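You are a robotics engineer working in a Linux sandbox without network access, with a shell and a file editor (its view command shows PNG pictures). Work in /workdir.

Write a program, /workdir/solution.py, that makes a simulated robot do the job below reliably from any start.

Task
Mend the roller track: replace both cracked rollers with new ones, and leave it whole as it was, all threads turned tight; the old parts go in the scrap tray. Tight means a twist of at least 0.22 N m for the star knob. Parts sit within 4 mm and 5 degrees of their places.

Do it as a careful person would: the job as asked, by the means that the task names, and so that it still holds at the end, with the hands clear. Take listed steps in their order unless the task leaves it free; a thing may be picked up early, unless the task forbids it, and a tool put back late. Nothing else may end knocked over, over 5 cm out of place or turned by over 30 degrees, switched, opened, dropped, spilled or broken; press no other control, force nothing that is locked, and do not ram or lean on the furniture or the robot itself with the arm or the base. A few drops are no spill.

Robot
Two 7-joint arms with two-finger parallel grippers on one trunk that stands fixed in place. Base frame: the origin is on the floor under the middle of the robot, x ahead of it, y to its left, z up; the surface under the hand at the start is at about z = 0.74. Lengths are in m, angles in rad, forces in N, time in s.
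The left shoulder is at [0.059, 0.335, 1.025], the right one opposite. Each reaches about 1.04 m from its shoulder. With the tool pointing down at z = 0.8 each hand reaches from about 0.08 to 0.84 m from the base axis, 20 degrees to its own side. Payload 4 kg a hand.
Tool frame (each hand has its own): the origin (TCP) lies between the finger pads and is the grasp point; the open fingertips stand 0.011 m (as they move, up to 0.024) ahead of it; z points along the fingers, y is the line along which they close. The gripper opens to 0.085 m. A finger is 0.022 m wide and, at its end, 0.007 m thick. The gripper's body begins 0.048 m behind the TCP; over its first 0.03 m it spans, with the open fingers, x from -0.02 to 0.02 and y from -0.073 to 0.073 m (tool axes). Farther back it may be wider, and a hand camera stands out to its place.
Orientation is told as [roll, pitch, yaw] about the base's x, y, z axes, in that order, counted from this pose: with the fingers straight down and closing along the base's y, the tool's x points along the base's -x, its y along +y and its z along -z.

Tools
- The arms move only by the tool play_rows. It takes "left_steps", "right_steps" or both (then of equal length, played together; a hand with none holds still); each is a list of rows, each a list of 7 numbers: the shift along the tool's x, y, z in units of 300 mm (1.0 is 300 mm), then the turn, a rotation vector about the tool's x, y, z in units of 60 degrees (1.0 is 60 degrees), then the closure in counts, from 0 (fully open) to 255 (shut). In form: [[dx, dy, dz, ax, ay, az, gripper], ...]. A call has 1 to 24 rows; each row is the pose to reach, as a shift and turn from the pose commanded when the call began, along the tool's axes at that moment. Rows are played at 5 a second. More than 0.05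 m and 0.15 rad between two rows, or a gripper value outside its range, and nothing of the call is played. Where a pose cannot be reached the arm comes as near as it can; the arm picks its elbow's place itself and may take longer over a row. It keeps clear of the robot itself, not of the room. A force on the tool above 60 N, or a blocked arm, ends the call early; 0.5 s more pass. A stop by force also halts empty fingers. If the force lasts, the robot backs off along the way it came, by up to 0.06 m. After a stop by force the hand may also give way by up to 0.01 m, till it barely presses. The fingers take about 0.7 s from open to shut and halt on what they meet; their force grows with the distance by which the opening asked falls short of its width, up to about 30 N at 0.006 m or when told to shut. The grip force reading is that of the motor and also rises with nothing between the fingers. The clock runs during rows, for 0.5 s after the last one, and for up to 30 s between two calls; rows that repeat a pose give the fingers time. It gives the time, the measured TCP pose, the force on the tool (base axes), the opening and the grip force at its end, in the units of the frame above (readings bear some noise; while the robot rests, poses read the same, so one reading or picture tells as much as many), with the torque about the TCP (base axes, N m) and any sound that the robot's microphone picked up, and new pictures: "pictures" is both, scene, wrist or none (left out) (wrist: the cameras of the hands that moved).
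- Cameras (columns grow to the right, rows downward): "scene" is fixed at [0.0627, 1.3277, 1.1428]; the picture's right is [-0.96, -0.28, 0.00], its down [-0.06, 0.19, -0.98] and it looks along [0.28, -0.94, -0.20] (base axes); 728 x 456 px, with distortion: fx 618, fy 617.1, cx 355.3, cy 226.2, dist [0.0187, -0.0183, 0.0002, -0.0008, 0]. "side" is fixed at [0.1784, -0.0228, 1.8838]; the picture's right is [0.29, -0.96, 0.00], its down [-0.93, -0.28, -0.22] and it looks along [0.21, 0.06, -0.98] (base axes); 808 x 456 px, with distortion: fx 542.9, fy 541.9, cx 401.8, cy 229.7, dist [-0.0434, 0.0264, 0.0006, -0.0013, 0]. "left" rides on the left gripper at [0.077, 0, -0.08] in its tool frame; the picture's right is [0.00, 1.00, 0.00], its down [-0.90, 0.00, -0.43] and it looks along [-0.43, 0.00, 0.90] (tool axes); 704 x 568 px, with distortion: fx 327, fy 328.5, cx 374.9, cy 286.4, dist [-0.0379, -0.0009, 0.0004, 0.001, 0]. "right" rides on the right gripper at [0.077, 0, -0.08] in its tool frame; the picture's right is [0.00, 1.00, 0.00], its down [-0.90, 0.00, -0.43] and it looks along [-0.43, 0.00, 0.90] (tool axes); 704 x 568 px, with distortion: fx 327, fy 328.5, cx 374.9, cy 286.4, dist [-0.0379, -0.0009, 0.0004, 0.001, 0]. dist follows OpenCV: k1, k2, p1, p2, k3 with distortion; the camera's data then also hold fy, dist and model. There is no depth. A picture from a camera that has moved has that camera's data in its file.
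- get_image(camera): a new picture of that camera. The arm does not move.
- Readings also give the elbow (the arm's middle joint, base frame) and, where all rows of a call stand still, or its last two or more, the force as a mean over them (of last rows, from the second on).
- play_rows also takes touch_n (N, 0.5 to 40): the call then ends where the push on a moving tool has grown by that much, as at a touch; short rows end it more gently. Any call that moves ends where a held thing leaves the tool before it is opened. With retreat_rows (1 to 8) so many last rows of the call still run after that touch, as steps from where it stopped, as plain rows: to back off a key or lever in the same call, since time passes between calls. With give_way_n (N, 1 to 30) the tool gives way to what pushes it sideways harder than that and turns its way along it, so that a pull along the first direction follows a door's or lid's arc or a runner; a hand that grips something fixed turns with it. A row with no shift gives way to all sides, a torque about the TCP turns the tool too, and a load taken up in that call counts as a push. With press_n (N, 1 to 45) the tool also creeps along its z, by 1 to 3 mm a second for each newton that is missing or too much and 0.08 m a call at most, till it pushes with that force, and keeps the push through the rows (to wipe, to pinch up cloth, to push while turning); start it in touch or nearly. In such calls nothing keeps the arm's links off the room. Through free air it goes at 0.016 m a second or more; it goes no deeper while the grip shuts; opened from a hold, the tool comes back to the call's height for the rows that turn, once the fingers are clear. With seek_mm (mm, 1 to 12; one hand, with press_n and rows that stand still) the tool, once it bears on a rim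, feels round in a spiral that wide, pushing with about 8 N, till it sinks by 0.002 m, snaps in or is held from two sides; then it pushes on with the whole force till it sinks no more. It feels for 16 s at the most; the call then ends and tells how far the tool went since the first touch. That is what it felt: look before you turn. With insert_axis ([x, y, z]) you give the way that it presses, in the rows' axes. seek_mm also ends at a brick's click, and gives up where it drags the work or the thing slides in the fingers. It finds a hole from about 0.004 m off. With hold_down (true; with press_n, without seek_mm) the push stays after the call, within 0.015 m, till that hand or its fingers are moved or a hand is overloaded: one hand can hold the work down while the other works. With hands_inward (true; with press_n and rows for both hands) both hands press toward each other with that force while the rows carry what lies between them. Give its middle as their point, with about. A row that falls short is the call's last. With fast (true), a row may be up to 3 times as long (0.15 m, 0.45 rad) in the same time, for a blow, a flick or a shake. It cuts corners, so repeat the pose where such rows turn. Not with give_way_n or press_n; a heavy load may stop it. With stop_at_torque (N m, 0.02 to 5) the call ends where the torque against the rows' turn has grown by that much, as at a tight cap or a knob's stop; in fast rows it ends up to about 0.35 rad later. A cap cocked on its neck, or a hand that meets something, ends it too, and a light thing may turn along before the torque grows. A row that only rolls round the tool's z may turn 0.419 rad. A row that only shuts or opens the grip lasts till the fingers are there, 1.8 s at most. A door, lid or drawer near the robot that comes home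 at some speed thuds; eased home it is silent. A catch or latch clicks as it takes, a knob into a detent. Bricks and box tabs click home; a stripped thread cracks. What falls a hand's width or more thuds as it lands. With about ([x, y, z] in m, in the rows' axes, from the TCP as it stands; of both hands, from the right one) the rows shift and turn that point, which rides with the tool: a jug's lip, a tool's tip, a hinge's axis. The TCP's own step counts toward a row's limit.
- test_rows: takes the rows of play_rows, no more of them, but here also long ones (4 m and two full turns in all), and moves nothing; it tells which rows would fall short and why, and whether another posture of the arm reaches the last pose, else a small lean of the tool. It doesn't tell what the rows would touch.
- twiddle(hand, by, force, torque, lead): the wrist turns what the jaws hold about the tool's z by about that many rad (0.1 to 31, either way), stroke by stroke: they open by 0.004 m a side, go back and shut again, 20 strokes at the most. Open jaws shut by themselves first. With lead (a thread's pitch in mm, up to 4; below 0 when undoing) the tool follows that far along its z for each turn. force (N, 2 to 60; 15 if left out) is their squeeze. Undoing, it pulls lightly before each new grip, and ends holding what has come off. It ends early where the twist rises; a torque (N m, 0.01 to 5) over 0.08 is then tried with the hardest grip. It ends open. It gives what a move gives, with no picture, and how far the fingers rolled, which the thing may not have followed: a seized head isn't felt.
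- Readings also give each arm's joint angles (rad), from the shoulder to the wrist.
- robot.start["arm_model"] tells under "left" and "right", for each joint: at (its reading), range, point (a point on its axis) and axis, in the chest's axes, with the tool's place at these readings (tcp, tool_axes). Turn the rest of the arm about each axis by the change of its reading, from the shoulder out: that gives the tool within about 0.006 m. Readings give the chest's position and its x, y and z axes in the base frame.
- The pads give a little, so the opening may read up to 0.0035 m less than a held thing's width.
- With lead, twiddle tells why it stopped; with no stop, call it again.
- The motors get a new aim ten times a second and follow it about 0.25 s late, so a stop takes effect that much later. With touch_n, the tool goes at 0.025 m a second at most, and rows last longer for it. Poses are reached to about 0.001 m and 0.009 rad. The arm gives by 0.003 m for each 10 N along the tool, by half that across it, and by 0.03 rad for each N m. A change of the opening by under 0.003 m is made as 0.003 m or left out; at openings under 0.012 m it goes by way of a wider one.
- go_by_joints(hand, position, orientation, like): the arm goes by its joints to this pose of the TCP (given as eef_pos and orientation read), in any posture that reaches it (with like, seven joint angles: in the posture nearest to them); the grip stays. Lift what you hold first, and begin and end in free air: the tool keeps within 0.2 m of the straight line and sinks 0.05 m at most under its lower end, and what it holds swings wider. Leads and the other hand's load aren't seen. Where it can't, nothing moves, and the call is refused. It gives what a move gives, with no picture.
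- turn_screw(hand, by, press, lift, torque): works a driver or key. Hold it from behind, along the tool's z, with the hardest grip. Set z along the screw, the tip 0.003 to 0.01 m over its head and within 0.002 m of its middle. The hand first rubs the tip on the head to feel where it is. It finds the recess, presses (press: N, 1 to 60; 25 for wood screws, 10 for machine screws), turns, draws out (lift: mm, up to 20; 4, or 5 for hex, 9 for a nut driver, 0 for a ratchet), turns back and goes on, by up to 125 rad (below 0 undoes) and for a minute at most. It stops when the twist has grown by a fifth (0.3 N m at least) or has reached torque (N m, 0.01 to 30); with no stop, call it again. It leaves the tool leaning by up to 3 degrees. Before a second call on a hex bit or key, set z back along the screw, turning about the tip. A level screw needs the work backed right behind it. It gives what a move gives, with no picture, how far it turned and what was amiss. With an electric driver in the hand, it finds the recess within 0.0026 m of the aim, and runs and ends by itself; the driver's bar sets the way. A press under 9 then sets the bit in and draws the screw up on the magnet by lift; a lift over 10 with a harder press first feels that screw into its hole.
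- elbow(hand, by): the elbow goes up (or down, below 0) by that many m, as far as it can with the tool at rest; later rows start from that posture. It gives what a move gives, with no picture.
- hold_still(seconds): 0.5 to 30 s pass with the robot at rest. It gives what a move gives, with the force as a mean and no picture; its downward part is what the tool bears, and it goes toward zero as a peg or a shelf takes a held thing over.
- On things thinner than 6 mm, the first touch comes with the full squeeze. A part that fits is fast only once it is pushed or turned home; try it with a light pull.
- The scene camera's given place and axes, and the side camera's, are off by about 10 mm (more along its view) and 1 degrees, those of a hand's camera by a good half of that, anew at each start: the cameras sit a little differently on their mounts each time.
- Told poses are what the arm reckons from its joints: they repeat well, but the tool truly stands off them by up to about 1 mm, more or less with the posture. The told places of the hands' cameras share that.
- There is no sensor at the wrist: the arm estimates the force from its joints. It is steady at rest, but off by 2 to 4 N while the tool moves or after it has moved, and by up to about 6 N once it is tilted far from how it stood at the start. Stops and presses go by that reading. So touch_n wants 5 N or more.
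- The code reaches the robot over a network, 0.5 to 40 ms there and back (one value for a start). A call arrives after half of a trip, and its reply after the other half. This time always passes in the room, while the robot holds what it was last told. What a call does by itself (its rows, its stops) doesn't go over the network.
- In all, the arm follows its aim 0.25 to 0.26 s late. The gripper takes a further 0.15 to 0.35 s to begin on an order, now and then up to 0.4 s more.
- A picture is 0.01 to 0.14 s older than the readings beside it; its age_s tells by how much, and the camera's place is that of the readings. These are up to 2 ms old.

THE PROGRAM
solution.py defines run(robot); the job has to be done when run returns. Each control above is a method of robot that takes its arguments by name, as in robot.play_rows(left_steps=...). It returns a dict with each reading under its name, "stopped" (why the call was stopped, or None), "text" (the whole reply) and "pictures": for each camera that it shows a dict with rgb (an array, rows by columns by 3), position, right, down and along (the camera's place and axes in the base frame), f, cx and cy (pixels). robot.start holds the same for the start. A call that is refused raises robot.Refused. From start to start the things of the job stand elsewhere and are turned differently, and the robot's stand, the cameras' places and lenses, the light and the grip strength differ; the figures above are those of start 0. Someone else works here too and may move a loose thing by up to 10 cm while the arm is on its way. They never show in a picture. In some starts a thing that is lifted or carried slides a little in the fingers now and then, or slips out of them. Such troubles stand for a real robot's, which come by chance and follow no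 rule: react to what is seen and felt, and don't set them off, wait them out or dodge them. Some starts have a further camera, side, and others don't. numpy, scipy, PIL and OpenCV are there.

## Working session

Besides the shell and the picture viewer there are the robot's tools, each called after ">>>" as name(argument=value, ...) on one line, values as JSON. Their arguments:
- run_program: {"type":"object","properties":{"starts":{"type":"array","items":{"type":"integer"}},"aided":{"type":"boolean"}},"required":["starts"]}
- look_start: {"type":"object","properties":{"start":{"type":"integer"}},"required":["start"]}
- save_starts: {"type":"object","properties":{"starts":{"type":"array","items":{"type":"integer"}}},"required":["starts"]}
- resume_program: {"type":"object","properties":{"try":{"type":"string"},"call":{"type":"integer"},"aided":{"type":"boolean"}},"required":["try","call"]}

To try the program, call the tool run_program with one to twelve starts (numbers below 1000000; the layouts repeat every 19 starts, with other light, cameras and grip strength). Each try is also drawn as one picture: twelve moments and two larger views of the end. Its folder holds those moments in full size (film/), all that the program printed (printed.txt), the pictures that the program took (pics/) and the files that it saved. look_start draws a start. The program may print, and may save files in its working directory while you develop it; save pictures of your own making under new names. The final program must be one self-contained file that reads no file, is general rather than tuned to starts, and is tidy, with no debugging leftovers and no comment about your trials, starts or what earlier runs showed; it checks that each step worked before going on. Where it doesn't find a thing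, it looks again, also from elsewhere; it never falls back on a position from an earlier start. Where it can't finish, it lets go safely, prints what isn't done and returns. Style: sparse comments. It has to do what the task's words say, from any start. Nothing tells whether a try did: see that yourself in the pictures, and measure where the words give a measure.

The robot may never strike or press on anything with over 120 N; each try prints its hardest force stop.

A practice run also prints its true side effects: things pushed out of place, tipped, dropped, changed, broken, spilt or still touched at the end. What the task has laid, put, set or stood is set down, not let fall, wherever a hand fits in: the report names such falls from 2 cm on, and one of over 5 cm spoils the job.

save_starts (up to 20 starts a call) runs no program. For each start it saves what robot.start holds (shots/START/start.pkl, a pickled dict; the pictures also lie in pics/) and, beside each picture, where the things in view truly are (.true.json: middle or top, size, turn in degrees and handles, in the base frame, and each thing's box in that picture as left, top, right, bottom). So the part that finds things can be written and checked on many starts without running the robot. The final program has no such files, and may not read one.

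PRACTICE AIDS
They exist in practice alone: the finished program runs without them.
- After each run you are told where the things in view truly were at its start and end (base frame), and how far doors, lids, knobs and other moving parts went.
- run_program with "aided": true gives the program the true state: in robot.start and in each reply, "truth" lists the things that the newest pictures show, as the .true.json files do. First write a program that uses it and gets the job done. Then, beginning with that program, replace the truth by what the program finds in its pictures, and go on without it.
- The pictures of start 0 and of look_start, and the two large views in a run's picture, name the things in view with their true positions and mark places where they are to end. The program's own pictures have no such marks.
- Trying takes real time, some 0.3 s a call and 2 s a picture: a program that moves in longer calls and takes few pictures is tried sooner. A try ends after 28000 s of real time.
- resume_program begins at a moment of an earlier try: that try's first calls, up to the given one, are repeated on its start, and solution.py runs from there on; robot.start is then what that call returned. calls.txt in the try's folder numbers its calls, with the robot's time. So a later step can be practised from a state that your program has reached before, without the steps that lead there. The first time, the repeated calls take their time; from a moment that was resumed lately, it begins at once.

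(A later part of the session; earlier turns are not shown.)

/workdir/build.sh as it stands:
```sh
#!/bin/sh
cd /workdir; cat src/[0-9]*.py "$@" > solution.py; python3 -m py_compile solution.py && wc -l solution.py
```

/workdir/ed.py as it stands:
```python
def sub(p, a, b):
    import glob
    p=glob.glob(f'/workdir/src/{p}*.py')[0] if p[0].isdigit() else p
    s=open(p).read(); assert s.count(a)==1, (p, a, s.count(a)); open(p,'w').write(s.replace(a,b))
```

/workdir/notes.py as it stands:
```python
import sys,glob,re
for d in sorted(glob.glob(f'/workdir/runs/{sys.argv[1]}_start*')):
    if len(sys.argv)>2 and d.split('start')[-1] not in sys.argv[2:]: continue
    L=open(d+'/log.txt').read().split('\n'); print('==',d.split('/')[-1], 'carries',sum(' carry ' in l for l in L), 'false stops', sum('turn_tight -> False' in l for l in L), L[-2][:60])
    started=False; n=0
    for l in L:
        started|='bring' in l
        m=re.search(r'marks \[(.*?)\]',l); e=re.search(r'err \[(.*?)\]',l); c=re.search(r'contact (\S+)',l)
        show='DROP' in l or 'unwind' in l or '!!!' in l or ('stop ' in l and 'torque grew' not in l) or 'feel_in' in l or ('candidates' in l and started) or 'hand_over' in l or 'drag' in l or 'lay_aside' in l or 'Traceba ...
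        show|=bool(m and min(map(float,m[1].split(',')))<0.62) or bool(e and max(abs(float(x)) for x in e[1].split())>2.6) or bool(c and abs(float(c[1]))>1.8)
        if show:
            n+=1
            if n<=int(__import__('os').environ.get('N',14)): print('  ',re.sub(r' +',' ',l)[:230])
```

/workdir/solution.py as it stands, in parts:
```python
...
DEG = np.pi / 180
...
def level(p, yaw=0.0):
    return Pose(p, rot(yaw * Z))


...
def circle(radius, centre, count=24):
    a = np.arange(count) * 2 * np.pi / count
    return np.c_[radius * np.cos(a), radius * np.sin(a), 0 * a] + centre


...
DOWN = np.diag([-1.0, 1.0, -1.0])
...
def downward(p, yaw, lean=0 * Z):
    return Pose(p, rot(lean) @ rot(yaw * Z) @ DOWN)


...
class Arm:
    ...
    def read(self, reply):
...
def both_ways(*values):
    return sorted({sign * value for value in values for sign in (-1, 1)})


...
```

>>> run_program(starts=[608,609,610,611,612,613,614,615,616,617,618,619], aided=true)

```text
start 608: the program ran to its end; ended at 1252 s after 823 calls; force stops 0; side effects: none; picture: runs/038_start608/film.png
truly, at the start (base frame, m): roller middle [0.445, 0.11, 0.782], turned -90.0 degrees; roller middle [0.462, 0.444, 0.758], turned 135.0 degrees; roller middle [0.445, 0.006, 0.782], turned -90.0 degrees; roller middle [0.445, -0.046, 0.782], turned -90.0 degrees; roller middle [0.426, 0.294, 0.766], turned -115.0 degrees; roller middle [0.445, -0.15, 0.782], turned -90.0 degrees; guide rail middle [0.345, -0.02, 0.805], turned -90.0 degrees; guide rail middle [0.545, -0.02, 0.805], turned -90.0 degrees; star knob middle [0.345, -0.02, 0.832], turned -90.0 degrees; star knob middle [0.545, -0.02, 0.832], turned -90.0 degrees; cracked roller middle [0.445,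 0.058, 0.782], turned -90.0 degrees; cracked roller middle [0.445, -0.098, 0.782], turned -90.0 degrees; track scrap top [0.445, -0.33, 0.744], turned -90.0 degrees; roller cradle middle [0.44, 0.323, 0.756], turned -115.0 degrees; scrap tray middle [0.445, -0.33, 0.757], turned -90.0 degrees; leaflet middle [0.782, -0.059, 0.873], turned -96.0 degrees
truly, at the end (base frame, m): roller middle [0.445, 0.11, 0.782], turned -90.0 degrees; roller middle [0.445, 0.058, 0.782], turned 90.0 degrees; roller middle [0.445, 0.006, 0.782], turned -90.0 degrees; roller middle [0.445, -0.046, 0.782], turned -90.0 degrees; roller middle [0.444, -0.098, 0.782], turned -90.0 degrees; roller middle [0.445, -0.15, 0.782], turned -90.0 degrees; guide rail middle [0.345, -0.019, 0.805], turned -90.0 degrees; guide rail middle [0.545, -0.02, 0.805], turned -90.0 degrees; star knob middle [0.345, -0.02, 0.832], turned -155.0 degrees; star knob middle [0.545, -0.02, 0.832], turned -113.0 degrees; cracked roller middle [0.445, -0.354, 0.759], turned -90.0 degrees; cracked roller middle [0.445, -0.306, 0.759], turned -90.0 degrees; track scrap top [0.445, -0.33, 0.744], turned -90.0 degrees; roller cradle middle [0.44, 0.323, 0.756], turned -115.0 degrees; scrap tray middle [0.445, -0.33, 0.757], turned -90.0 degrees

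start 609: the program ran to its end; ended at 1290 s after 841 calls; force stops 0; side effects: none; picture: runs/038_start609/film.png
truly, at the start (base frame, m): roller middle [0.395, 0.11, 0.782], turned -90.0 degrees; roller middle [0.39, 0.407, 0.755], turned 56.0 degrees; roller middle [0.395, 0.006, 0.782], turned -90.0 degrees; roller middle [0.395, -0.046, 0.782], turned -90.0 degrees; roller middle [0.376, 0.246, 0.766], turned -91.0 degrees; roller middle [0.395, -0.15, 0.782], turned -90.0 degrees; guide rail middle [0.295, -0.02, 0.805], turned -90.0 degrees; guide rail middle [0.495, -0.02, 0.805], turned -90.0 degrees; star knob middle [0.295, -0.02, 0.832], turned -90.0 degrees; star knob middle [0.495, -0.02, 0.832], turned -90.0 degrees; cracked roller middle [0.395, 0.058, 0.782], turned -90.0 degrees; cracked roller middle [0.395, -0.098, 0.782], turned -90.0 degrees; track scrap top [0.395, -0.33, 0.744], turned -90.0 degrees; scrap tray middle [0.395, -0.33, 0.757], turned -90.0 degrees; roller cradle middle [0.377, 0.278, 0.756], turned -91.0 degrees; leaflet middle [0.721, -0.104, 0.873], turned -80.0 degrees
truly, at the end (base frame, m): roller middle [0.395, 0.11, 0.782], turned -90.0 degrees; roller middle [0.395, 0.058, 0.782], turned 90.0 degrees; roller middle [0.395, 0.006, 0.782], turned -90.0 degrees; roller middle [0.395, -0.046, 0.782], turned -90.0 degrees; roller middle [0.395, -0.098, 0.782], turned -90.0 degrees; roller middle [0.395, -0.15, 0.782], turned -90.0 degrees; guide rail middle [0.295, -0.02, 0.805], turned -90.0 degrees; guide rail middle [0.495, -0.02, 0.805], turned -90.0 degrees; star knob middle [0.295, -0.02, 0.832], turned 75.0 degrees; star knob middle [0.495, -0.02, 0.832], turned -101.0 degrees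; cracked roller middle [0.407, -0.305, 0.759], turned -90.0 degrees; cracked roller middle [0.407, -0.356, 0.759], turned -90.0 degrees; track scrap top [0.395, -0.33, 0.744], turned -90.0 degrees; scrap tray middle [0.395, -0.33, 0.757], turned -90.0 degrees; roller cradle middle [0.377, 0.278, 0.756], turned -91.0 degrees

start 610: the program ran to its end; ended at 1272 s after 825 calls; force stops 0; side effects: none; picture: runs/038_start610/film.png
truly, at the start (base frame, m): roller middle [0.395, 0.16, 0.782], turned -90.0 degrees; roller middle [0.438, 0.429, 0.758], turned -40.0 degrees; roller middle [0.395, 0.056, 0.782], turned -90.0 degrees; roller middle [0.395, 0.004, 0.782], turned -90.0 degrees; roller middle [0.436, 0.237, 0.755], turned 83.0 degrees; roller middle [0.395, -0.1, 0.782], turned -90.0 degrees; guide rail middle [0.295, 0.03, 0.805], turned -90.0 degrees; guide rail middle [0.495, 0.03, 0.805], turned -90.0 degrees; star knob middle [0.295, 0.03, 0.832], turned -90.0 degrees; star knob middle [0.495, 0.03, 0.832], turned -90.0 degrees; cracked roller middle [0.395, 0.108, 0.782], turned -90.0 degrees; cracked roller middle [0.395, -0.048, 0.782], turned -90.0 degrees; track scrap top [0.395, -0.28, 0.744], turned -90.0 degrees; roller cradle middle [0.456, 0.318, 0.756], turned -93.0 degrees; leaflet middle [0.679, -0.032, 0.873], turned -99.0 degrees; scrap tray middle [0.395, -0.28, 0.757], turned -90.0 degrees
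truly, at the end (base frame, m): roller middle [0.395, 0.16, 0.782], turned -90.0 degrees; roller middle [0.395, 0.108, 0.782], turned -90.0 degrees; roller middle [0.395, 0.056, 0.782], turned -90.0 degrees; roller middle [0.395, 0.004, 0.782], turned -90.0 degrees; roller middle [0.395, -0.048, 0.782], turned 90.0 degrees; roller middle [0.395, -0.1, 0.782], turned -90.0 degrees; guide rail middle [0.295, 0.029, 0.805], turned -90.0 degrees; guide rail middle [0.495, 0.03, 0.805], turned -90.0 degrees; star knob middle [0.295, 0.03, 0.832], turned 94.0 degrees; star knob middle [0.495, 0.03, 0.832], turned 84.0 degrees; cracked roller middle [0.408, -0.303, 0.759], turned -90.0 degrees; cracked roller middle [0.407, -0.256, 0.759], turned -89.0 degrees; track scrap top [0.395, -0.28, 0.744], turned -90.0 degrees; scrap tray middle [0.395, -0.28, 0.757], turned -90.0 degrees; roller cradle middle [0.456, 0.318, 0.756], turned -93.0 degrees

start 611: the program ran to its end; ended at 1568 s after 1029 calls; force stops 0; side effects: none; picture: runs/038_start611/film.png
truly, at the start (base frame, m): roller middle [0.545, 0.16, 0.782], turned -90.0 degrees; roller middle [0.613, 0.415, 0.755], turned 90.0 degrees; roller middle [0.545, 0.056, 0.782], turned -90.0 degrees; roller middle [0.545, 0.004, 0.782], turned -90.0 degrees; roller middle [0.691, 0.176, 0.755], turned -177.0 degrees; roller middle [0.545, -0.1, 0.782], turned -90.0 degrees; guide rail middle [0.445, 0.03, 0.805], turned -90.0 degrees; guide rail middle [0.645, 0.03, 0.805], turned -90.0 degrees; star knob middle [0.445, 0.03, 0.832], turned -90.0 degrees; star knob middle [0.645, 0.03, 0.832], turned -90.0 degrees; cracked roller middle [0.545, 0.108, 0.782], turned -90.0 degrees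; cracked roller middle [0.545, -0.048, 0.782], turned -90.0 degrees; track scrap top [0.545, -0.28, 0.744], turned -90.0 degrees; roller cradle middle [0.545, 0.33, 0.756], turned -90.0 degrees; scrap tray middle [0.545, -0.28, 0.757], turned -90.0 degrees
truly, at the end (base frame, m): roller middle [0.545, 0.16, 0.782], turned -90.0 degrees; roller middle [0.545, -0.048, 0.782], turned 90.0 degrees; roller middle [0.545, 0.056, 0.782], turned -90.0 degrees; roller middle [0.545, 0.004, 0.782], turned -90.0 degrees; roller middle [0.544, 0.109, 0.782], turned 90.0 degrees; roller middle [0.545, -0.1, 0.782], turned -90.0 degrees; guide rail middle [0.444, 0.03, 0.805], turned -90.0 degrees; guide rail middle [0.645, 0.03, 0.805], turned -90.0 degrees; star knob middle [0.445, 0.03, 0.832], turned 85.0 degrees; star knob middle [0.645, 0.03, 0.832], turned 75.0 degrees; cracked roller middle [0.545, -0.303, 0.759], turned -90.0 degrees; cracked roller middle [0.545, -0.256, 0.759], turned -90.0 degrees; track scrap top [0.545, -0.28, 0.744], turned -90.0 degrees; scrap tray middle [0.545, -0.28, 0.757], turned -90.0 degrees; roller cradle middle [0.545, 0.33, 0.756], turned -90.0 degrees

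start 612: the program ran to its end; ended at 1320 s after 853 calls; force stops 0; side effects: none; picture: runs/038_start612/film.png
truly, at the start (base frame, m): roller middle [0.545, 0.16, 0.782], turned -90.0 degrees; roller middle [0.58, 0.264, 0.755], turned -86.0 degrees; roller middle [0.545, 0.056, 0.782], turned -90.0 degrees; roller middle [0.545, 0.004, 0.782], turned -90.0 degrees; roller middle [0.651, 0.49, 0.757], turned -67.0 degrees; roller middle [0.545, -0.1, 0.782], turned -90.0 degrees; guide rail middle [0.445, 0.03, 0.805], turned -90.0 degrees; guide rail middle [0.645, 0.03, 0.805], turned -90.0 degrees; star knob middle [0.445, 0.03, 0.832], turned -90.0 degrees; star knob middle [0.645, 0.03, 0.832], turned -90.0 degrees; cracked roller middle [0.545, 0.108, 0.782], turned -90.0 degrees; cracked roller middle [0.545, -0.048, 0.782], turned -90.0 degrees; track scrap top [0.545, -0.28, 0.744], turned -90.0 degrees; roller cradle middle [0.619, 0.371, 0.756], turned -112.0 degrees; scrap tray middle [0.545, -0.28, 0.757], turned -90.0 degrees
truly, at the end (base frame, m): roller middle [0.545, 0.16, 0.782], turned -90.0 degrees; roller middle [0.545, 0.108, 0.782], turned -90.0 degrees; roller middle [0.545, 0.056, 0.782], turned -90.0 degrees; roller middle [0.545, 0.004, 0.782], turned -90.0 degrees; roller middle [0.545, -0.049, 0.782], turned -90.0 degrees; roller middle [0.545, -0.1, 0.782], turned -90.0 degrees; guide rail middle [0.445, 0.03, 0.805], turned -90.0 degrees; guide rail middle [0.644, 0.03, 0.805], turned -90.0 degrees; star knob middle [0.445, 0.03, 0.832], turned 82.0 degrees; star knob middle [0.645, 0.03, 0.832], turned -107.0 degrees; cracked roller middle [0.545, -0.256, 0.759], turned -90.0 degrees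; cracked roller middle [0.545, -0.304, 0.759], turned -90.0 degrees; track scrap top [0.545, -0.28, 0.744], turned -90.0 degrees; scrap tray middle [0.545, -0.28, 0.757], turned -90.0 degrees; roller cradle middle [0.62, 0.371, 0.756], turned -112.0 degrees

start 613: the program ran to its end; ended at 1246 s after 801 calls; force stops 0; side effects: none; picture: runs/038_start613/film.png
truly, at the start (base frame, m): roller middle [0.545, 0.06, 0.782], turned -90.0 degrees; roller middle [0.535, 0.351, 0.758], turned -114.0 degrees; roller middle [0.545, -0.044, 0.782], turned -90.0 degrees; roller middle [0.545, -0.096, 0.782], turned -90.0 degrees; roller middle [0.575, 0.214, 0.766], turned -66.0 degrees; roller middle [0.545, -0.2, 0.782], turned -90.0 degrees; guide rail middle [0.445, -0.07, 0.805], turned -90.0 degrees; guide rail middle [0.645, -0.07, 0.805], turned -90.0 degrees; star knob middle [0.445, -0.07, 0.832], turned -90.0 degrees; star knob middle [0.645, -0.07, 0.832], turned -90.0 degrees; cracked roller middle [0.545, 0.008, 0.782], turned -90.0 degrees; cracked roller middle [0.545, -0.148, 0.782], turned -90.0 degrees; track scrap top [0.545, -0.38, 0.744], turned -90.0 degrees; roller cradle middle [0.562, 0.243, 0.756], turned -66.0 degrees; scrap tray middle [0.545, -0.38, 0.757], turned -90.0 degrees
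truly, at the end (base frame, m): roller middle [0.545, 0.06, 0.782], turned -90.0 degrees; roller middle [0.546, 0.008, 0.782], turned -90.0 degrees; roller middle [0.545, -0.044, 0.782], turned -90.0 degrees; roller middle [0.545, -0.096, 0.782], turned -90.0 degrees; roller middle [0.545, -0.147, 0.782], turned -90.0 degrees; roller middle [0.545, -0.2, 0.782], turned -90.0 degrees; guide rail middle [0.445, -0.069, 0.805], turned -90.0 degrees; guide rail middle [0.646, -0.07, 0.805], turned -90.0 degrees; star knob middle [0.445, -0.07, 0.832], turned -124.0 degrees; star knob middle [0.645, -0.07, 0.832], turned -117.0 degrees; cracked roller middle [0.546, -0.355, 0.759], turned -90.0 degrees; cracked roller middle [0.545, -0.405, 0.759], turned -90.0 degrees; track scrap top [0.545, -0.38, 0.744], turned -90.0 degrees; scrap tray middle [0.545, -0.38, 0.757], turned -90.0 degrees; roller cradle middle [0.562, 0.243, 0.756], turned -66.0 degrees

start 614: the program ran to its end; ended at 1277 s after 837 calls; force stops 0; side effects: none; picture: runs/038_start614/film.png
truly, at the start (base frame, m): roller middle [0.495, 0.11, 0.782], turned -90.0 degrees; roller middle [0.564, 0.404, 0.758], turned -33.0 degrees; roller middle [0.495, 0.006, 0.782], turned -90.0 degrees; roller middle [0.495, -0.046, 0.782], turned -90.0 degrees; roller middle [0.477, 0.179, 0.755], turned -86.0 degrees; roller middle [0.495, -0.15, 0.782], turned -90.0 degrees; guide rail middle [0.395, -0.02, 0.805], turned -90.0 degrees; guide rail middle [0.595, -0.02, 0.805], turned -90.0 degrees; star knob middle [0.395, -0.02, 0.832], turned -90.0 degrees; star knob middle [0.595, -0.02, 0.832], turned -90.0 degrees; cracked roller middle [0.495, 0.058, 0.782], turned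 -90.0 degrees; cracked roller middle [0.495, -0.098, 0.782], turned -90.0 degrees; track scrap top [0.495, -0.33, 0.744], turned -90.0 degrees; scrap tray middle [0.495, -0.33, 0.757], turned -90.0 degrees; roller cradle middle [0.525, 0.302, 0.756], turned -92.0 degrees
truly, at the end (base frame, m): roller middle [0.495, 0.11, 0.782], turned -90.0 degrees; roller middle [0.494, -0.098, 0.782], turned -90.0 degrees; roller middle [0.495, 0.006, 0.782], turned -90.0 degrees; roller middle [0.495, -0.046, 0.782], turned -90.0 degrees; roller middle [0.495, 0.059, 0.782], turned -90.0 degrees; roller middle [0.495, -0.15, 0.782], turned -90.0 degrees; guide rail middle [0.395, -0.02, 0.805], turned -90.0 degrees; guide rail middle [0.595, -0.019, 0.805], turned -90.0 degrees; star knob middle [0.395, -0.02, 0.832], turned 83.0 degrees; star knob middle [0.595, -0.02, 0.832], turned -110.0 degrees; cracked roller middle [0.495, -0.306, 0.759], turned -90.0 degrees; cracked roller middle [0.496, -0.356, 0.759], turned -90.0 degrees; track scrap top [0.495, -0.33, 0.744], turned -90.0 degrees; scrap tray middle [0.495, -0.33, 0.757], turned -90.0 degrees; roller cradle middle [0.525, 0.302, 0.756], turned -92.0 degrees

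start 615: the program ran to its end; ended at 1278 s after 833 calls; force stops 0; side effects: none; picture: runs/038_start615/film.png
truly, at the start (base frame, m): roller middle [0.395, 0.11, 0.782], turned -90.0 degrees; roller middle [0.437, 0.385, 0.758], turned 173.0 degrees; roller middle [0.395, 0.006, 0.782], turned -90.0 degrees; roller middle [0.395, -0.046, 0.782], turned -90.0 degrees; roller middle [0.388, 0.243, 0.766], turned -108.0 degrees; roller middle [0.395, -0.15, 0.782], turned -90.0 degrees; guide rail middle [0.295, -0.02, 0.805], turned -90.0 degrees; guide rail middle [0.495, -0.02, 0.805], turned -90.0 degrees; star knob middle [0.295, -0.02, 0.832], turned -90.0 degrees; star knob middle [0.495, -0.02, 0.832], turned -90.0 degrees; cracked roller middle [0.395, 0.058, 0.782], turned -90.0 degrees; cracked roller middle [0.395, -0.098, 0.782], turned -90.0 degrees; track scrap top [0.395, -0.33, 0.744], turned -90.0 degrees; roller cradle middle [0.398, 0.273, 0.756], turned -108.0 degrees; leaflet middle [0.678, -0.113, 0.873], turned -82.0 degrees; scrap tray middle [0.395, -0.33, 0.757], turned -90.0 degrees
truly, at the end (base frame, m): roller middle [0.395, 0.11, 0.782], turned -90.0 degrees; roller middle [0.395, 0.058, 0.782], turned 90.0 degrees; roller middle [0.395, 0.006, 0.782], turned -90.0 degrees; roller middle [0.395, -0.046, 0.782], turned -90.0 degrees; roller middle [0.395, -0.098, 0.782], turned -90.0 degrees; roller middle [0.395, -0.15, 0.782], turned -90.0 degrees; guide rail middle [0.295, -0.021, 0.805], turned -90.0 degrees; guide rail middle [0.495, -0.019, 0.805], turned -90.0 degrees; star knob middle [0.295, -0.02, 0.832], turned 93.0 degrees; star knob middle [0.495, -0.02, 0.832], turned 73.0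 degrees; cracked roller middle [0.407, -0.305, 0.759], turned -90.0 degrees; cracked roller middle [0.408, -0.355, 0.759], turned -90.0 degrees; track scrap top [0.395, -0.33, 0.744], turned -90.0 degrees; scrap tray middle [0.395, -0.33, 0.757], turned -90.0 degrees; roller cradle middle [0.398, 0.273, 0.756], turned -108.0 degrees

start 616: the program ran to its end; ended at 1302 s after 859 calls; force stops 0; side effects: none; picture: runs/038_start616/film.png
truly, at the start (base frame, m): roller middle [0.495, 0.21, 0.782], turned -90.0 degrees; roller middle [0.476, 0.507, 0.755], turned 68.0 degrees; roller middle [0.495, 0.106, 0.782], turned -90.0 degrees; roller middle [0.495, 0.054, 0.782], turned -90.0 degrees; roller middle [0.521, 0.289, 0.755], turned 93.0 degrees; roller middle [0.495, -0.05, 0.782], turned -90.0 degrees; guide rail middle [0.395, 0.08, 0.805], turned -90.0 degrees; guide rail middle [0.595, 0.08, 0.805], turned -90.0 degrees; star knob middle [0.395, 0.08, 0.832], turned -90.0 degrees; star knob middle [0.595, 0.08, 0.832], turned -90.0 degrees; cracked roller middle [0.495, 0.158, 0.782], turned -90.0 degrees; cracked roller middle [0.495, 0.002, 0.782], turned -90.0 degrees; track scrap top [0.495, -0.23, 0.744], turned -90.0 degrees; roller cradle middle [0.474, 0.365, 0.756], turned -86.0 degrees; scrap tray middle [0.495, -0.23, 0.757], turned -90.0 degrees
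truly, at the end (base frame, m): roller middle [0.495, 0.21, 0.782], turned -90.0 degrees; roller middle [0.494, 0.002, 0.782], turned 90.0 degrees; roller middle [0.495, 0.106, 0.782], turned -90.0 degrees; roller middle [0.495, 0.054, 0.782], turned -90.0 degrees; roller middle [0.494, 0.158, 0.782], turned 90.0 degrees; roller middle [0.495, -0.05, 0.782], turned -90.0 degrees; guide rail middle [0.395, 0.08, 0.805], turned -90.0 degrees; guide rail middle [0.595, 0.081, 0.805], turned -90.0 degrees; star knob middle [0.395, 0.08, 0.832], turned 83.0 degrees; star knob middle [0.595, 0.08, 0.832], turned 73.0 degrees; cracked roller middle [0.495, -0.206, 0.759], turned -90.0 degrees; cracked roller middle [0.495, -0.254, 0.759], turned -90.0 degrees; track scrap top [0.495, -0.23, 0.744], turned -90.0 degrees; scrap tray middle [0.495, -0.23, 0.757], turned -90.0 degrees; roller cradle middle [0.474, 0.365, 0.756], turned -86.0 degrees

start 617: the program ran to its end; ended at 1303 s after 852 calls; force stops 0; side effects: none; picture: runs/038_start617/film.png
truly, at the start (base frame, m): roller middle [0.445, 0.21, 0.782], turned -90.0 degrees; roller middle [0.336, 0.368, 0.76], turned 172.0 degrees; roller middle [0.445, 0.106, 0.782], turned -90.0 degrees; roller middle [0.445, 0.054, 0.782], turned -90.0 degrees; roller middle [0.601, 0.23, 0.755], turned 12.0 degrees; roller middle [0.445, -0.05, 0.782], turned -90.0 degrees; guide rail middle [0.345, 0.08, 0.805], turned -90.0 degrees; guide rail middle [0.545, 0.08, 0.805], turned -90.0 degrees; star knob middle [0.345, 0.08, 0.832], turned -90.0 degrees; star knob middle [0.545, 0.08, 0.832], turned -90.0 degrees; cracked roller middle [0.445, 0.158, 0.782], turned -90.0 degrees; cracked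 roller middle [0.445, 0.002, 0.782], turned -90.0 degrees; track scrap top [0.445, -0.23, 0.744], turned -90.0 degrees; scrap tray middle [0.445, -0.23, 0.757], turned -90.0 degrees; roller cradle middle [0.37, 0.355, 0.756], turned -94.0 degrees; leaflet middle [0.787, 0.151, 0.873], turned -90.0 degrees
truly, at the end (base frame, m): roller middle [0.445, 0.21, 0.782], turned -90.0 degrees; roller middle [0.445, 0.003, 0.782], turned 90.0 degrees; roller middle [0.445, 0.106, 0.782], turned -90.0 degrees; roller middle [0.445, 0.054, 0.782], turned -90.0 degrees; roller middle [0.445, 0.158, 0.782], turned 90.0 degrees; roller middle [0.445, -0.05, 0.782], turned -90.0 degrees; guide rail middle [0.345, 0.08, 0.805], turned -90.0 degrees; guide rail middle [0.546, 0.08, 0.805], turned -90.0 degrees; star knob middle [0.345, 0.08, 0.832], turned 91.0 degrees; star knob middle [0.545, 0.08, 0.832], turned 83.0 degrees; cracked roller middle [0.447, -0.251, 0.759], turned -91.0 degrees; cracked roller middle [0.448, -0.203, 0.759], turned -90.0 degrees; track scrap top [0.445, -0.23, 0.744], turned -90.0 degrees; scrap tray middle [0.445, -0.23, 0.757], turned -90.0 degrees; roller cradle middle [0.37, 0.355, 0.756], turned -94.0 degrees

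start 618: the program ran to its end; ended at 1292 s after 831 calls; force stops 0; side effects: none; picture: runs/038_start618/film.png
truly, at the start (base frame, m): roller middle [0.495, 0.21, 0.782], turned -90.0 degrees; roller middle [0.441, 0.476, 0.758], turned 145.0 degrees; roller middle [0.495, 0.106, 0.782], turned -90.0 degrees; roller middle [0.495, 0.054, 0.782], turned -90.0 degrees; roller middle [0.458, 0.348, 0.766], turned -92.0 degrees; roller middle [0.495, -0.05, 0.782], turned -90.0 degrees; guide rail middle [0.395, 0.08, 0.805], turned -90.0 degrees; guide rail middle [0.595, 0.08, 0.805], turned -90.0 degrees; star knob middle [0.395, 0.08, 0.832], turned -90.0 degrees; star knob middle [0.595, 0.08, 0.832], turned -90.0 degrees; cracked roller middle [0.495, 0.158, 0.782], turned -90.0 degrees; cracked roller middle [0.495, 0.002, 0.782], turned -90.0 degrees; track scrap top [0.495, -0.23, 0.744], turned -90.0 degrees; roller cradle middle [0.459, 0.38, 0.756], turned -92.0 degrees; scrap tray middle [0.495, -0.23, 0.757], turned -90.0 degrees
truly, at the end (base frame, m): roller middle [0.495, 0.21, 0.782], turned -90.0 degrees; roller middle [0.495, 0.158, 0.782], turned 90.0 degrees; roller middle [0.495, 0.106, 0.782], turned -90.0 degrees; roller middle [0.495, 0.054, 0.782], turned -90.0 degrees; roller middle [0.495, 0.002, 0.782], turned -90.0 degrees; roller middle [0.495, -0.05, 0.782], turned -90.0 degrees; guide rail middle [0.395, 0.08, 0.805], turned -90.0 degrees; guide rail middle [0.595, 0.08, 0.805], turned -90.0 degrees; star knob middle [0.395, 0.08, 0.832], turned 89.0 degrees; star knob middle [0.595, 0.08, 0.832], turned 79.0 degrees; cracked roller middle [0.495, -0.205, 0.759], turned -90.0 degrees; cracked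 roller middle [0.495, -0.253, 0.759], turned -90.0 degrees; track scrap top [0.495, -0.23, 0.744], turned -90.0 degrees; scrap tray middle [0.495, -0.23, 0.757], turned -90.0 degrees; roller cradle middle [0.459, 0.38, 0.756], turned -92.0 degrees

start 619: the program ran to its end; ended at 1320 s after 843 calls; force stops 0; side effects: none; picture: runs/038_start619/film.png
truly, at the start (base frame, m): roller middle [0.545, 0.21, 0.782], turned -90.0 degrees; roller middle [0.558, 0.507, 0.757], turned -28.0 degrees; roller middle [0.545, 0.106, 0.782], turned -90.0 degrees; roller middle [0.545, 0.054, 0.782], turned -90.0 degrees; roller middle [0.61, 0.277, 0.755], turned 84.0 degrees; roller middle [0.545, -0.05, 0.782], turned -90.0 degrees; guide rail middle [0.445, 0.08, 0.805], turned -90.0 degrees; guide rail middle [0.645, 0.08, 0.805], turned -90.0 degrees; star knob middle [0.445, 0.08, 0.832], turned -90.0 degrees; star knob middle [0.645, 0.08, 0.832], turned -90.0 degrees; cracked roller middle [0.545, 0.158, 0.782], turned -90.0 degrees; cracked roller middle [0.545, 0.002, 0.782], turned -90.0 degrees; track scrap top [0.545, -0.23, 0.744], turned -90.0 degrees; scrap tray middle [0.545, -0.23, 0.757], turned -90.0 degrees; roller cradle middle [0.588, 0.39, 0.756], turned -78.0 degrees
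truly, at the end (base frame, m): roller middle [0.545, 0.21, 0.782], turned -90.0 degrees; roller middle [0.546, 0.158, 0.782], turned -90.0 degrees; roller middle [0.545, 0.106, 0.782], turned -90.0 degrees; roller middle [0.545, 0.054, 0.782], turned -90.0 degrees; roller middle [0.545, 0.002, 0.782], turned 90.0 degrees; roller middle [0.545, -0.05, 0.782], turned -90.0 degrees; guide rail middle [0.444, 0.08, 0.805], turned -90.0 degrees; guide rail middle [0.645, 0.081, 0.805], turned -90.0 degrees; star knob middle [0.445, 0.08, 0.832], turned 83.0 degrees; star knob middle [0.645, 0.08, 0.832], turned 70.0 degrees; cracked roller middle [0.545, -0.206, 0.759], turned -90.0 degrees; cracked roller middle [0.545, -0.254, 0.759], turned -90.0 degrees; track scrap top [0.545, -0.23, 0.744], turned -90.0 degrees; scrap tray middle [0.545, -0.23, 0.757], turned -90.0 degrees; roller cradle middle [0.588, 0.39, 0.756], turned -78.0 degrees
```

```bash
cd /workdir; N=8 python3 notes.py 038 | cut -c1-170; cat runs/038_start*/q.txt | grep PULL | awk '{if ($12=="True") {if ($8>m) m=$8; n++} else {if (k==0||$8<l) l=$8; k++}} END {print "on thread: n",n,"max rise",m,"| off: n",k,"min rise",l}'; grep -h turn_tight runs/038_start*/log.txt | awk '{print $NF}' | sort | uniq -c; awk 'length>140 {print FILENAME": "FNR": "$0}' src/*.py; grep -n "open(" src/*.py | cut -c1-120
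```

```text
== 038_start608 carries 12 false stops 0  1252  END 1280 s real
== 038_start609 carries 12 false stops 1  1290  END 1306 s real
    1124 feel_in -> 0.0052
== 038_start610 carries 12 false stops 0  1272  END 1291 s real
== 038_start611 carries 17 false stops 0  1568  END 1551 s real
    707 stop left route new roller stopped in row 4 (left hand): the held thing left the tool; the commanded pose is now the at [0.058 0.317 0.085] w 0.0 post [ 0.55 0.92
    709 !!! route Retry it slipped out picture 75 w 0.0295
    718 candidates -> [(0.79, [71, 374, 15], 1), (0.47, [202, 136, 67], 10), (0.44, [209, 94, 49], 25), (0.32, [213, 107, 21], 6)]
    725 candidates -> [(0.8, [71, 374, 15], 0)]
    945 contact 44.0 hold [ 0. 0. 14.2] off [ 0.6 0.6 44. ]
    952 stop right feel_in rail stopped in row 2 (right hand): it sank and bears again, or is held from two sides; the com at [0.1 0. 0.113] w 0.0 post [0.69 1.36 0.87 0.
    954 !!! feel_in Retry it slipped out picture 113 w 0.0209
    964 candidates -> [(0.92, [101, 0, 65], 4)]
== 038_start612 carries 13 false stops 0  1320  END 1334 s real
    821 !!! take Retry it is not where it was seen picture 95 w 0.0295
    827 candidates -> [(0.97, [-189, 380, 13], 1)]
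== 038_start613 carries 12 false stops 0  1246  END 1247 s real
== 038_start614 carries 12 false stops 1  1277  END 1274 s real
== 038_start615 carries 12 false stops 0  1278  END 1292 s real
== 038_start616 carries 12 false stops 1  1302  END 1346 s real
== 038_start617 carries 12 false stops 0  1303  END 1330 s real
    324 located <star knob [ 205 -400 15] yaw 120.7 tilt 2.4> marks [0.36, 0.71] err [-1.7 -1.7 0.9] true yaw -119.0 tilt 0 picture 36
    486 located <star knob [ 45 -199 15] yaw -89.6 tilt 1.3> marks [0.41, 0.82] err [-0.5 -0.7 0.7] true yaw 31.0 tilt 0 picture 42
    562 located <star knob [ 205 -400 15] yaw 120.7 tilt 2.4> marks [0.74, 0.37] err [-1.7 -2. 0.9] true yaw -119.0 tilt 0 picture 52
    613 located <rail [ 65 -500 14] yaw 0.2 tilt 0.5> marks [0.87, 0.9] err [-3.1 -2.8 0.5] true yaw -180.0 tilt 0 picture 58
    842 located <rail [ 65 -500 14] yaw 0.3 tilt 0.4> marks [0.93, 0.89] err [-3.1 -2.6 0.6] true yaw -180.0 tilt 0 picture 100
    856 held 0.0213 err [-3.3 -2.6 0.5] true yaw -180.0 tilt 0
    942 located <star knob [ 45 -199 15] yaw -89.5 tilt 1.7> marks [0.62, 0.45] err [-0.5 -0.7 0.8] true yaw 31.0 tilt 0 picture 112
    1122 located <star knob [ 205 -400 15] yaw 120.5 tilt 1.8> marks [0.39, 0.69] err [-1.7 -1.9 0.8] true yaw -119.0 tilt 0 picture 118
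== 038_start618 carries 12 false stops 0  1292  END 1294 s real
== 038_start619 carries 12 false stops 0  1320  END 1332 s real
    968 contact 1.9 hold [-0. 0.1 14.6] off [0. 0.2 1.9]
    990 feel_in -> 0.0044
on thread: n 233 max rise 0.1 | off: n 26 min rise 1.5
      3 False
     24 True
src/20_vision.py: 317:     guesses = [level((x, y, 0), yaw * DEG) for x in np.linspace(0.26, 0.36, 9) for y in np.linspace(-0.15, 0.15, 31) for yaw in range(-15, 16, 3)]
src/30_arm.py: 107:         return [downward(start.p + t * (target.p - start.p), yaw + t * spin, lean + t * (end_lean - lean)) for t in np.linspace(0, 1, count)]
src/30_arm.py: 159:             self.read(self.robot.go_by_joints(hand=self.side, position=pose.p.tolist(), orientation=orientation.tolist(), like=like.tolist()))
src/40_things.py: 126:     body = np.vstack([circle(0.0146 if abs(x) < 0.09 else 0.004, x * Z, 8) for x in np.r_[-0.106, np.linspace(-0.086, 0.086, 13), 0.106]])[:, (2, 0, 1)]
src/60_job.py: 99:         places = [self.tray.pose @ level((x, y, 0.0187)) for x in (0, -0.012, 0.012) for y in both_ways(0, 0.008, 0.016, 0.024, 0.032, 0.04)]
src/40_things.py:29:def in_the_open(points):
src/60_job.py:31:            free, room = in_the_open(points), np.full(len(ks), -1.0)
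src/60_job.py:128:        roomy = [extra for extra, points in hands.items() if in_the_open(points) and gap(points, solid
```

```bash
cd /workdir && awk '$1>=905 && $1<=1010' runs/038_start611/log.txt | cut -c1-250; awk '$1>=925 && $1<=956' runs/038_start611/q.txt | cut -c1-150; cat t16.py; grep -n "94[0-9]\.\|95[0-5]\." runs/038_start611/calls.txt
```

```text
  907    located <rail [-101    0   65] yaw 90.0 tilt 0.4> marks [0.85, 0.93] err [ 0.5 -0.1  0.2] true yaw -90.0 tilt 0 picture 109
  907  bring <rail [ 106 -460   13] yaw 15.0 tilt 0.2>  
  919    located <rail [ 106 -460   13] yaw 15.0 tilt 0.3> marks [0.97, 0.96] err [-0.1 -0.3  0.1] true yaw -165.0 tilt 0 picture 111
  919    carry <rail [ 106 -460   13] yaw 15.0 tilt 0.3> right w 0.021 off [ 0.  0. -9.] lean 0/0 to [0.1  0.   0.06] final True
  934      held 0.0209 err [-0.2 -0.3  0. ] true yaw -165.0 tilt 0
  945      contact 44.0 hold [ 0.   0.  14.2] off [ 0.6  0.6 44. ]
  952      stop right feel_in rail stopped in row 2 (right hand): it sank and bears again, or is held from two sides; the com at [0.1   0.    0.113] w 0.0 post [0.69 1.36 0.87 0.97] q [ 0.46  1.09 -0.32  0.7   0.29  1.35  0.89]
  954      !!! feel_in Retry it slipped out picture 113 w 0.0209
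  964    candidates -> [(0.92, [101, 0, 65], 4)]
  975    candidates -> [(0.87, [100, 0, 65], 0), (0.33, [92, 79, 30], 101)]
  975    located <rail [100   0  65] yaw 89.5 tilt 0.2> marks [0.9, 0.86] err [ 0.2 -0.2  0.1] true yaw -90.0 tilt 0 picture 117
  993    located <rail [100   0  65] yaw 89.6 tilt 0.3> marks [0.85, 0.89] err [-0.   0.2  0.2] true yaw -90.0 tilt 0 picture 119
  993    carry <rail [100   0  65] yaw 89.6 tilt 0.3> left w 0.021 off [ 0.  0. -9.] lean 0/0 to [0.1  0.   0.06] final True
 1008      held 0.0212 err [0.1 0.2 0.1] true yaw -90.0 tilt 0
925 right play take rail [ 0.11 -0.46  0.06] q [-0.2   0.92 -0.08  1.22  0.07  1.    0.39] elbow [ 0.33 -0.07  0.26] top [ 0.33 -0.06  0.26]
926 right play take rail [ 0.11 -0.46  0.06] q [-0.21  0.92 -0.08  1.21  0.06  1.01  0.39] elbow [ 0.33 -0.07  0.25] top [ 0.33 -0.06  0.25]
926 right play take rail [ 0.11 -0.46  0.06] q [-0.2   0.92 -0.07  1.22  0.07  1.    0.38] elbow [ 0.33 -0.07  0.25] top [ 0.33 -0.06  0.26]
929 right play take rail [ 0.11 -0.46  0.03] q [-0.2   0.97 -0.07  1.24  0.07  0.93  0.39] elbow [ 0.34 -0.08  0.24] top [ 0.34 -0.06  0.24]
930 right play take rail [ 0.11 -0.46  0.03] q [-0.21  0.97 -0.07  1.24  0.07  0.94  0.39] elbow [ 0.34 -0.08  0.24] top [ 0.34 -0.06  0.24]
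931 right play take rail [ 0.11 -0.46  0.03] q [-0.21  0.97 -0.07  1.24  0.07  0.94  0.39] elbow [ 0.34 -0.08  0.24] top [ 0.34 -0.06  0.24]
932 right play take rail [ 0.11 -0.46  0.03] q [-0.21  0.97 -0.07  1.24  0.07  0.94  0.39] elbow [ 0.34 -0.08  0.24] top [ 0.34 -0.06  0.24]
932 right play take rail [ 0.11 -0.46  0.03] q [-0.21  0.97 -0.07  1.24  0.07  0.94  0.39] elbow [ 0.34 -0.08  0.24] top [ 0.34 -0.06  0.24]
934 right play take rail [ 0.11 -0.46  0.03] q [-0.2   0.97 -0.07  1.24  0.07  0.93  0.38] elbow [ 0.34 -0.08  0.24] top [ 0.34 -0.06  0.24]
935 right play lift rail [ 0.11 -0.46  0.04] q [-0.2   0.95 -0.07  1.23  0.07  0.96  0.38] elbow [ 0.33 -0.07  0.25] top [ 0.34 -0.06  0.25]
937 right play route rail [ 0.1  -0.23  0.09] q [ 0.12  0.91 -0.22  1.18  0.2   1.08  0.57] elbow [0.33 0.03 0.26] top [0.32 0.07 0.26]
939 right play route rail [0.1  0.   0.12] q [ 0.48  1.13 -0.32  0.58  0.29  1.46  0.92] elbow [0.34 0.17 0.18] top [0.32 0.2  0.19]
940 right play lower rail [0.1  0.   0.12] q [ 0.47  1.13 -0.33  0.57  0.29  1.47  0.93] elbow [0.34 0.17 0.18] top [0.32 0.2  0.19]
941 right play lower rail [0.1  0.   0.12] q [ 0.47  1.12 -0.33  0.61  0.29  1.44  0.92] elbow [0.34 0.17 0.18] top [0.32 0.2  0.19]
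942 right play lower rail [0.1  0.   0.12] q [ 0.47  1.12 -0.33  0.6   0.29  1.44  0.92] elbow [0.34 0.17 0.19] top [0.32 0.2  0.19]
943 right play lower rail [0.1  0.   0.12] q [ 0.47  1.12 -0.32  0.6   0.3   1.44  0.92] elbow [0.34 0.17 0.18] top [0.32 0.2  0.19]
944 right play lower rail [0.1  0.   0.12] q [ 0.47  1.12 -0.32  0.6   0.3   1.44  0.92] elbow [0.34 0.17 0.18] top [0.32 0.2  0.19]
945 right play lower rail [0.1  0.   0.12] q [ 0.47  1.12 -0.32  0.6   0.3   1.44  0.92] elbow [0.34 0.17 0.18] top [0.32 0.2  0.19]
952 right play feel_in rail [0.1  0.   0.11] q [ 0.46  1.09 -0.32  0.7   0.29  1.35  0.89] elbow [0.34 0.16 0.2 ] top [0.31 0.19 0.2 ]
953 right play feel_in rail [0.1  0.   0.11] q [ 0.46  1.09 -0.32  0.69  0.29  1.35  0.9 ] elbow [0.34 0.16 0.19] top [0.31 0.19 0.2 ]
954 right play feel_in rail [0.1  0.   0.15] q [ 0.47  1.07 -0.32  0.62  0.29  1.45  0.91] elbow [0.33 0.16 0.2 ] top [0.31 0.19 0.21]
exec(open('/workdir/dev.py').read())
run,s,name=sys.argv[1],int(sys.argv[2]),sys.argv[3]; L=Log(run,s); ims=[]
for i in map(int,sys.argv[4:]):
    v=L.view(i); im=(255*(v.rgb/255)**.7).astype(np.uint8).copy()
    for t in L.truth(i,name):
        uv=v.project(t[1]); cv2.circle(im,tuple(uv.astype(int).tolist()),36,(0,255,0),1)
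    print(i,L.log[i]['tag'],[(t[1]*1000).round().tolist()+[t[2],t[3]] for t in L.truth(i,name)],v.eye.cream)
    ims+=[im[:520]]
save(ims,3,0.7)
687:687 940.2 s play_rows
688:688 941.2 s play_rows
689:689 942.1 s play_rows
690:690 943.0 s play_rows
691:691 943.0 s get_image
692:692 944.2 s play_rows
693:693 945.0 s play_rows
694:694 952.2 s play_rows
695:695 952.9 s play_rows
696:696 954.4 s play_rows
```

```bash
cd /workdir && grep -h "contact " runs/0{26,28,32,33,36,37,38}_start*/log.txt | wc -l; grep -A2 -E "contact ([89]|[1-9][0-9]+)\." runs/0{26,28,32,33,36,37,38}_start*/log.txt | cut -c6-140 | grep -v "^$" | head -60; python3 t16.py 038 617 knob 34 35 40 41 116 117
```

```text
738
032_start504/log.txt:  537      contact 14.7 hold [ 0.5  0.  14.2] off [ 1.9  0.7 14.7]
032_start504/log.txt-  545    located <rail [148 461  28] yaw 150.1 tilt 5.5> marks [0.96, 0.91] err [-0.5 -0.1  0.3] true yaw -30.0 ti
032_start504/log.txt-  545  bring <cracked roller [  0 -78  42] yaw 0.0 tilt 0.0>  
033_start520/log.txt:  506      contact 35.1 hold [-0.   0.4 14.2] off [-0.4 -0.3 35.1]
033_start520/log.txt-  506      !!! carry Retry something lies in the way picture 44
033_start520/log.txt-  506    lay_aside right
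033_start521/log.txt:  536      contact 28.5 hold [-0.  -0.1 13. ] off [ 0.1 -0.2 28.5]
033_start521/log.txt-  536      !!! carry Retry something lies in the way picture 42
033_start521/log.txt-  536    lay_aside right
033_start522/log.txt:  525      contact 28.3 hold [ 0.6 -0.  14.8] off [ 0.5 -0.2 28.3]
033_start522/log.txt-  525      !!! carry Retry something lies in the way picture 50
033_start522/log.txt-  525    lay_aside right
033_start523/log.txt:  544      contact 29.4 hold [ 0.1 -0.  12.2] off [ 0.2  0.  29.4]
033_start523/log.txt-  544      !!! carry Retry something lies in the way picture 42
033_start523/log.txt-  544    lay_aside right
038_start611/log.txt:  945      contact 44.0 hold [ 0.   0.  14.2] off [ 0.6  0.6 44. ]
038_start611/log.txt-  952      stop right feel_in rail stopped in row 2 (right hand): it sank and bears again, or is held from two sid
038_start611/log.txt-  954      !!! feel_in Retry it slipped out picture 113 w 0.0209
34 locate star knob [[-100.0, 0.0, 92.0, -90.0, 0], [207.0, -398.0, 14.0, -119.0, 0]] [222.23 229.98 227.76]
35 locate star knob [[-100.0, 0.0, 92.0, -90.0, 0], [207.0, -398.0, 14.0, -119.0, 0]] [222.23 229.98 227.76]
40 locate star knob [[46.0, -198.0, 14.0, 31.0, 0], [207.0, -398.0, 14.0, -119.0, 0]] [222.23 229.98 227.76]
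41 locate star knob [[46.0, -198.0, 14.0, 31.0, 0], [207.0, -398.0, 14.0, -119.0, 0]] [222.23 229.98 227.76]
116 locate star knob [[-100.0, 0.0, 92.0, 91.0, 0], [207.0, -398.0, 14.0, -119.0, 0]] [222.23 229.98 227.76]
117 locate star knob [[-100.0, 0.0, 92.0, 91.0, 0], [207.0, -398.0, 14.0, -119.0, 0]] [222.23 229.98 227.76]
```

View /workdir/pics/t.png

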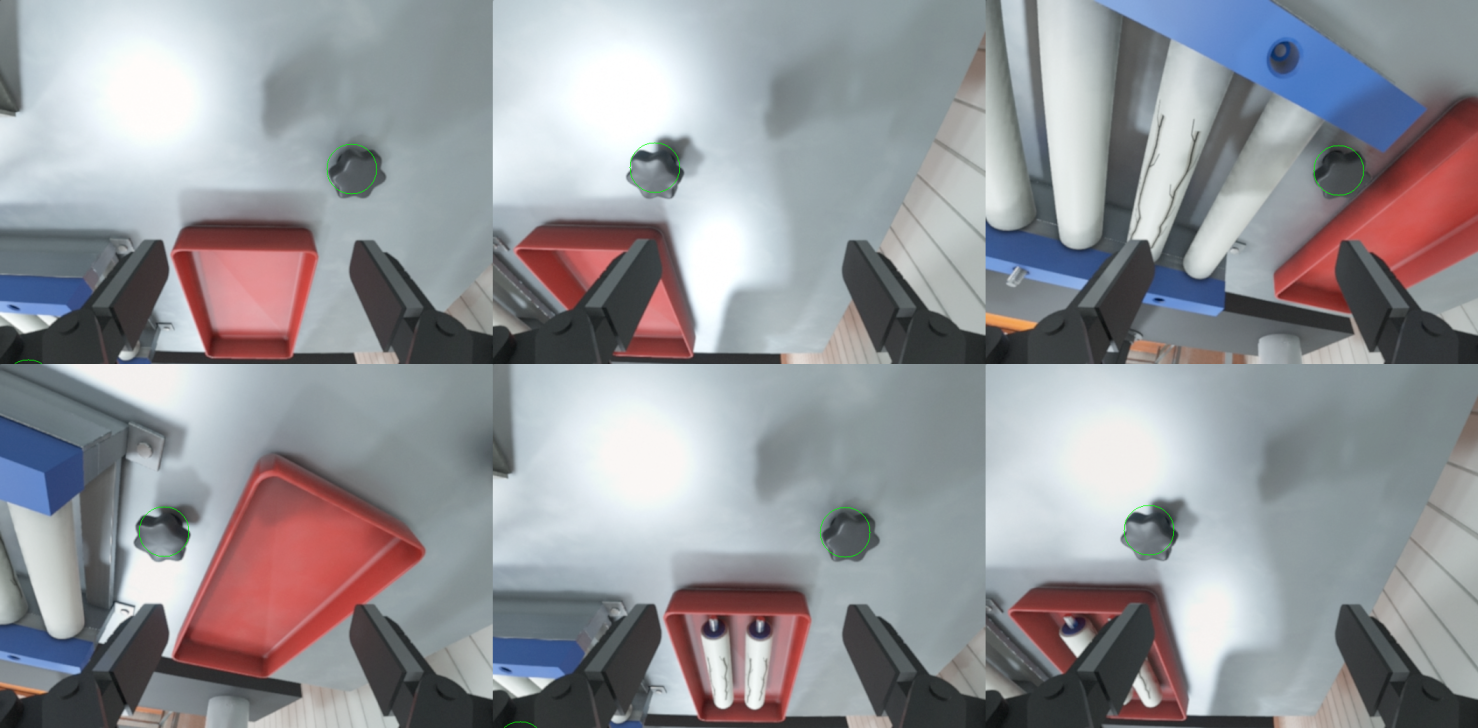

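```bash
cd /workdir && sed -i 's/in_the_open/unobstructed/g' src/*.py && cat > e.py <<'E'
from ed import sub
sub('20', """    guesses = [level((x, y, 0), yaw * DEG) for x in np.linspace(0.26, 0.36, 9) for y in np.linspace(-0.15, 0.15, 31) for yaw in range(-15, 16, 3)]
""", """    guesses = [level((x, y, 0), yaw * DEG)
               for x in np.linspace(0.26, 0.36, 9) for y in np.linspace(-0.15, 0.15, 31) for yaw in range(-15, 16, 3)]
""")
sub('30', """        return [downward(start.p + t * (target.p - start.p), yaw + t * spin, lean + t * (end_lean - lean)) for t in np.linspace(0, 1, count)]
""", """        return [downward(start.p + t * (target.p - start.p), yaw + t * spin, lean + t * (end_lean - lean))
                for t in np.linspace(0, 1, count)]
""")
sub('30', """            orientation = Rotation.from_matrix(pose.R @ DOWN).as_euler('xyz')
            self.read(self.robot.go_by_joints(hand=self.side, position=pose.p.tolist(), orientation=orientation.tolist(), like=like.tolist()))
""", """            orientation = Rotation.from_matrix(pose.R @ DOWN).as_euler('xyz').tolist()
            self.read(self.robot.go_by_joints(hand=self.side, position=pose.p.tolist(), orientation=orientation, like=like.tolist()))
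""")
sub('40', """    body = np.vstack([circle(0.0146 if abs(x) < 0.09 else 0.004, x * Z, 8) for x in np.r_[-0.106, np.linspace(-0.086, 0.086, 13), 0.106]])[:, (2, 0, 1)]
""", """    body = np.vstack([circle(0.0146 if abs(x) < 0.09 else 0.004, x * Z, 8)
                      for x in np.r_[-0.106, np.linspace(-0.086, 0.086, 13), 0.106]])[:, (2, 0, 1)]
""")
sub('60', """        places = [self.tray.pose @ level((x, y, 0.0187)) for x in (0, -0.012, 0.012) for y in both_ways(0, 0.008, 0.016, 0.024, 0.032, 0.04)]
""", """        places = [self.tray.pose @ level((x, y, 0.0187)) for x in (0, -0.012, 0.012) for y in np.linspace(-0.04, 0.04, 11)]
""")
E
python3 e.py && ./build.sh && grep -nE "truth|pickle|open\(|#" solution.py | cut -c1-130; cp solution.py final_v1.py; md5sum solution.py
```

```text
1436 solution.py
80:# ---------------------------------------------------------------- shapes and pictures
419:# ---------------------------------------------------------------- the arms
425:# Cuts through a finger: distance from its tip, half its width, its thickness.
593:# ---------------------------------------------------------------- the things on the table, in the frame of the track
774:# ---------------------------------------------------------------- getting about and finding things
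969:# ---------------------------------------------------------------- handling
950a66eb699d9b9f2b18f53955b15c30  solution.py
```

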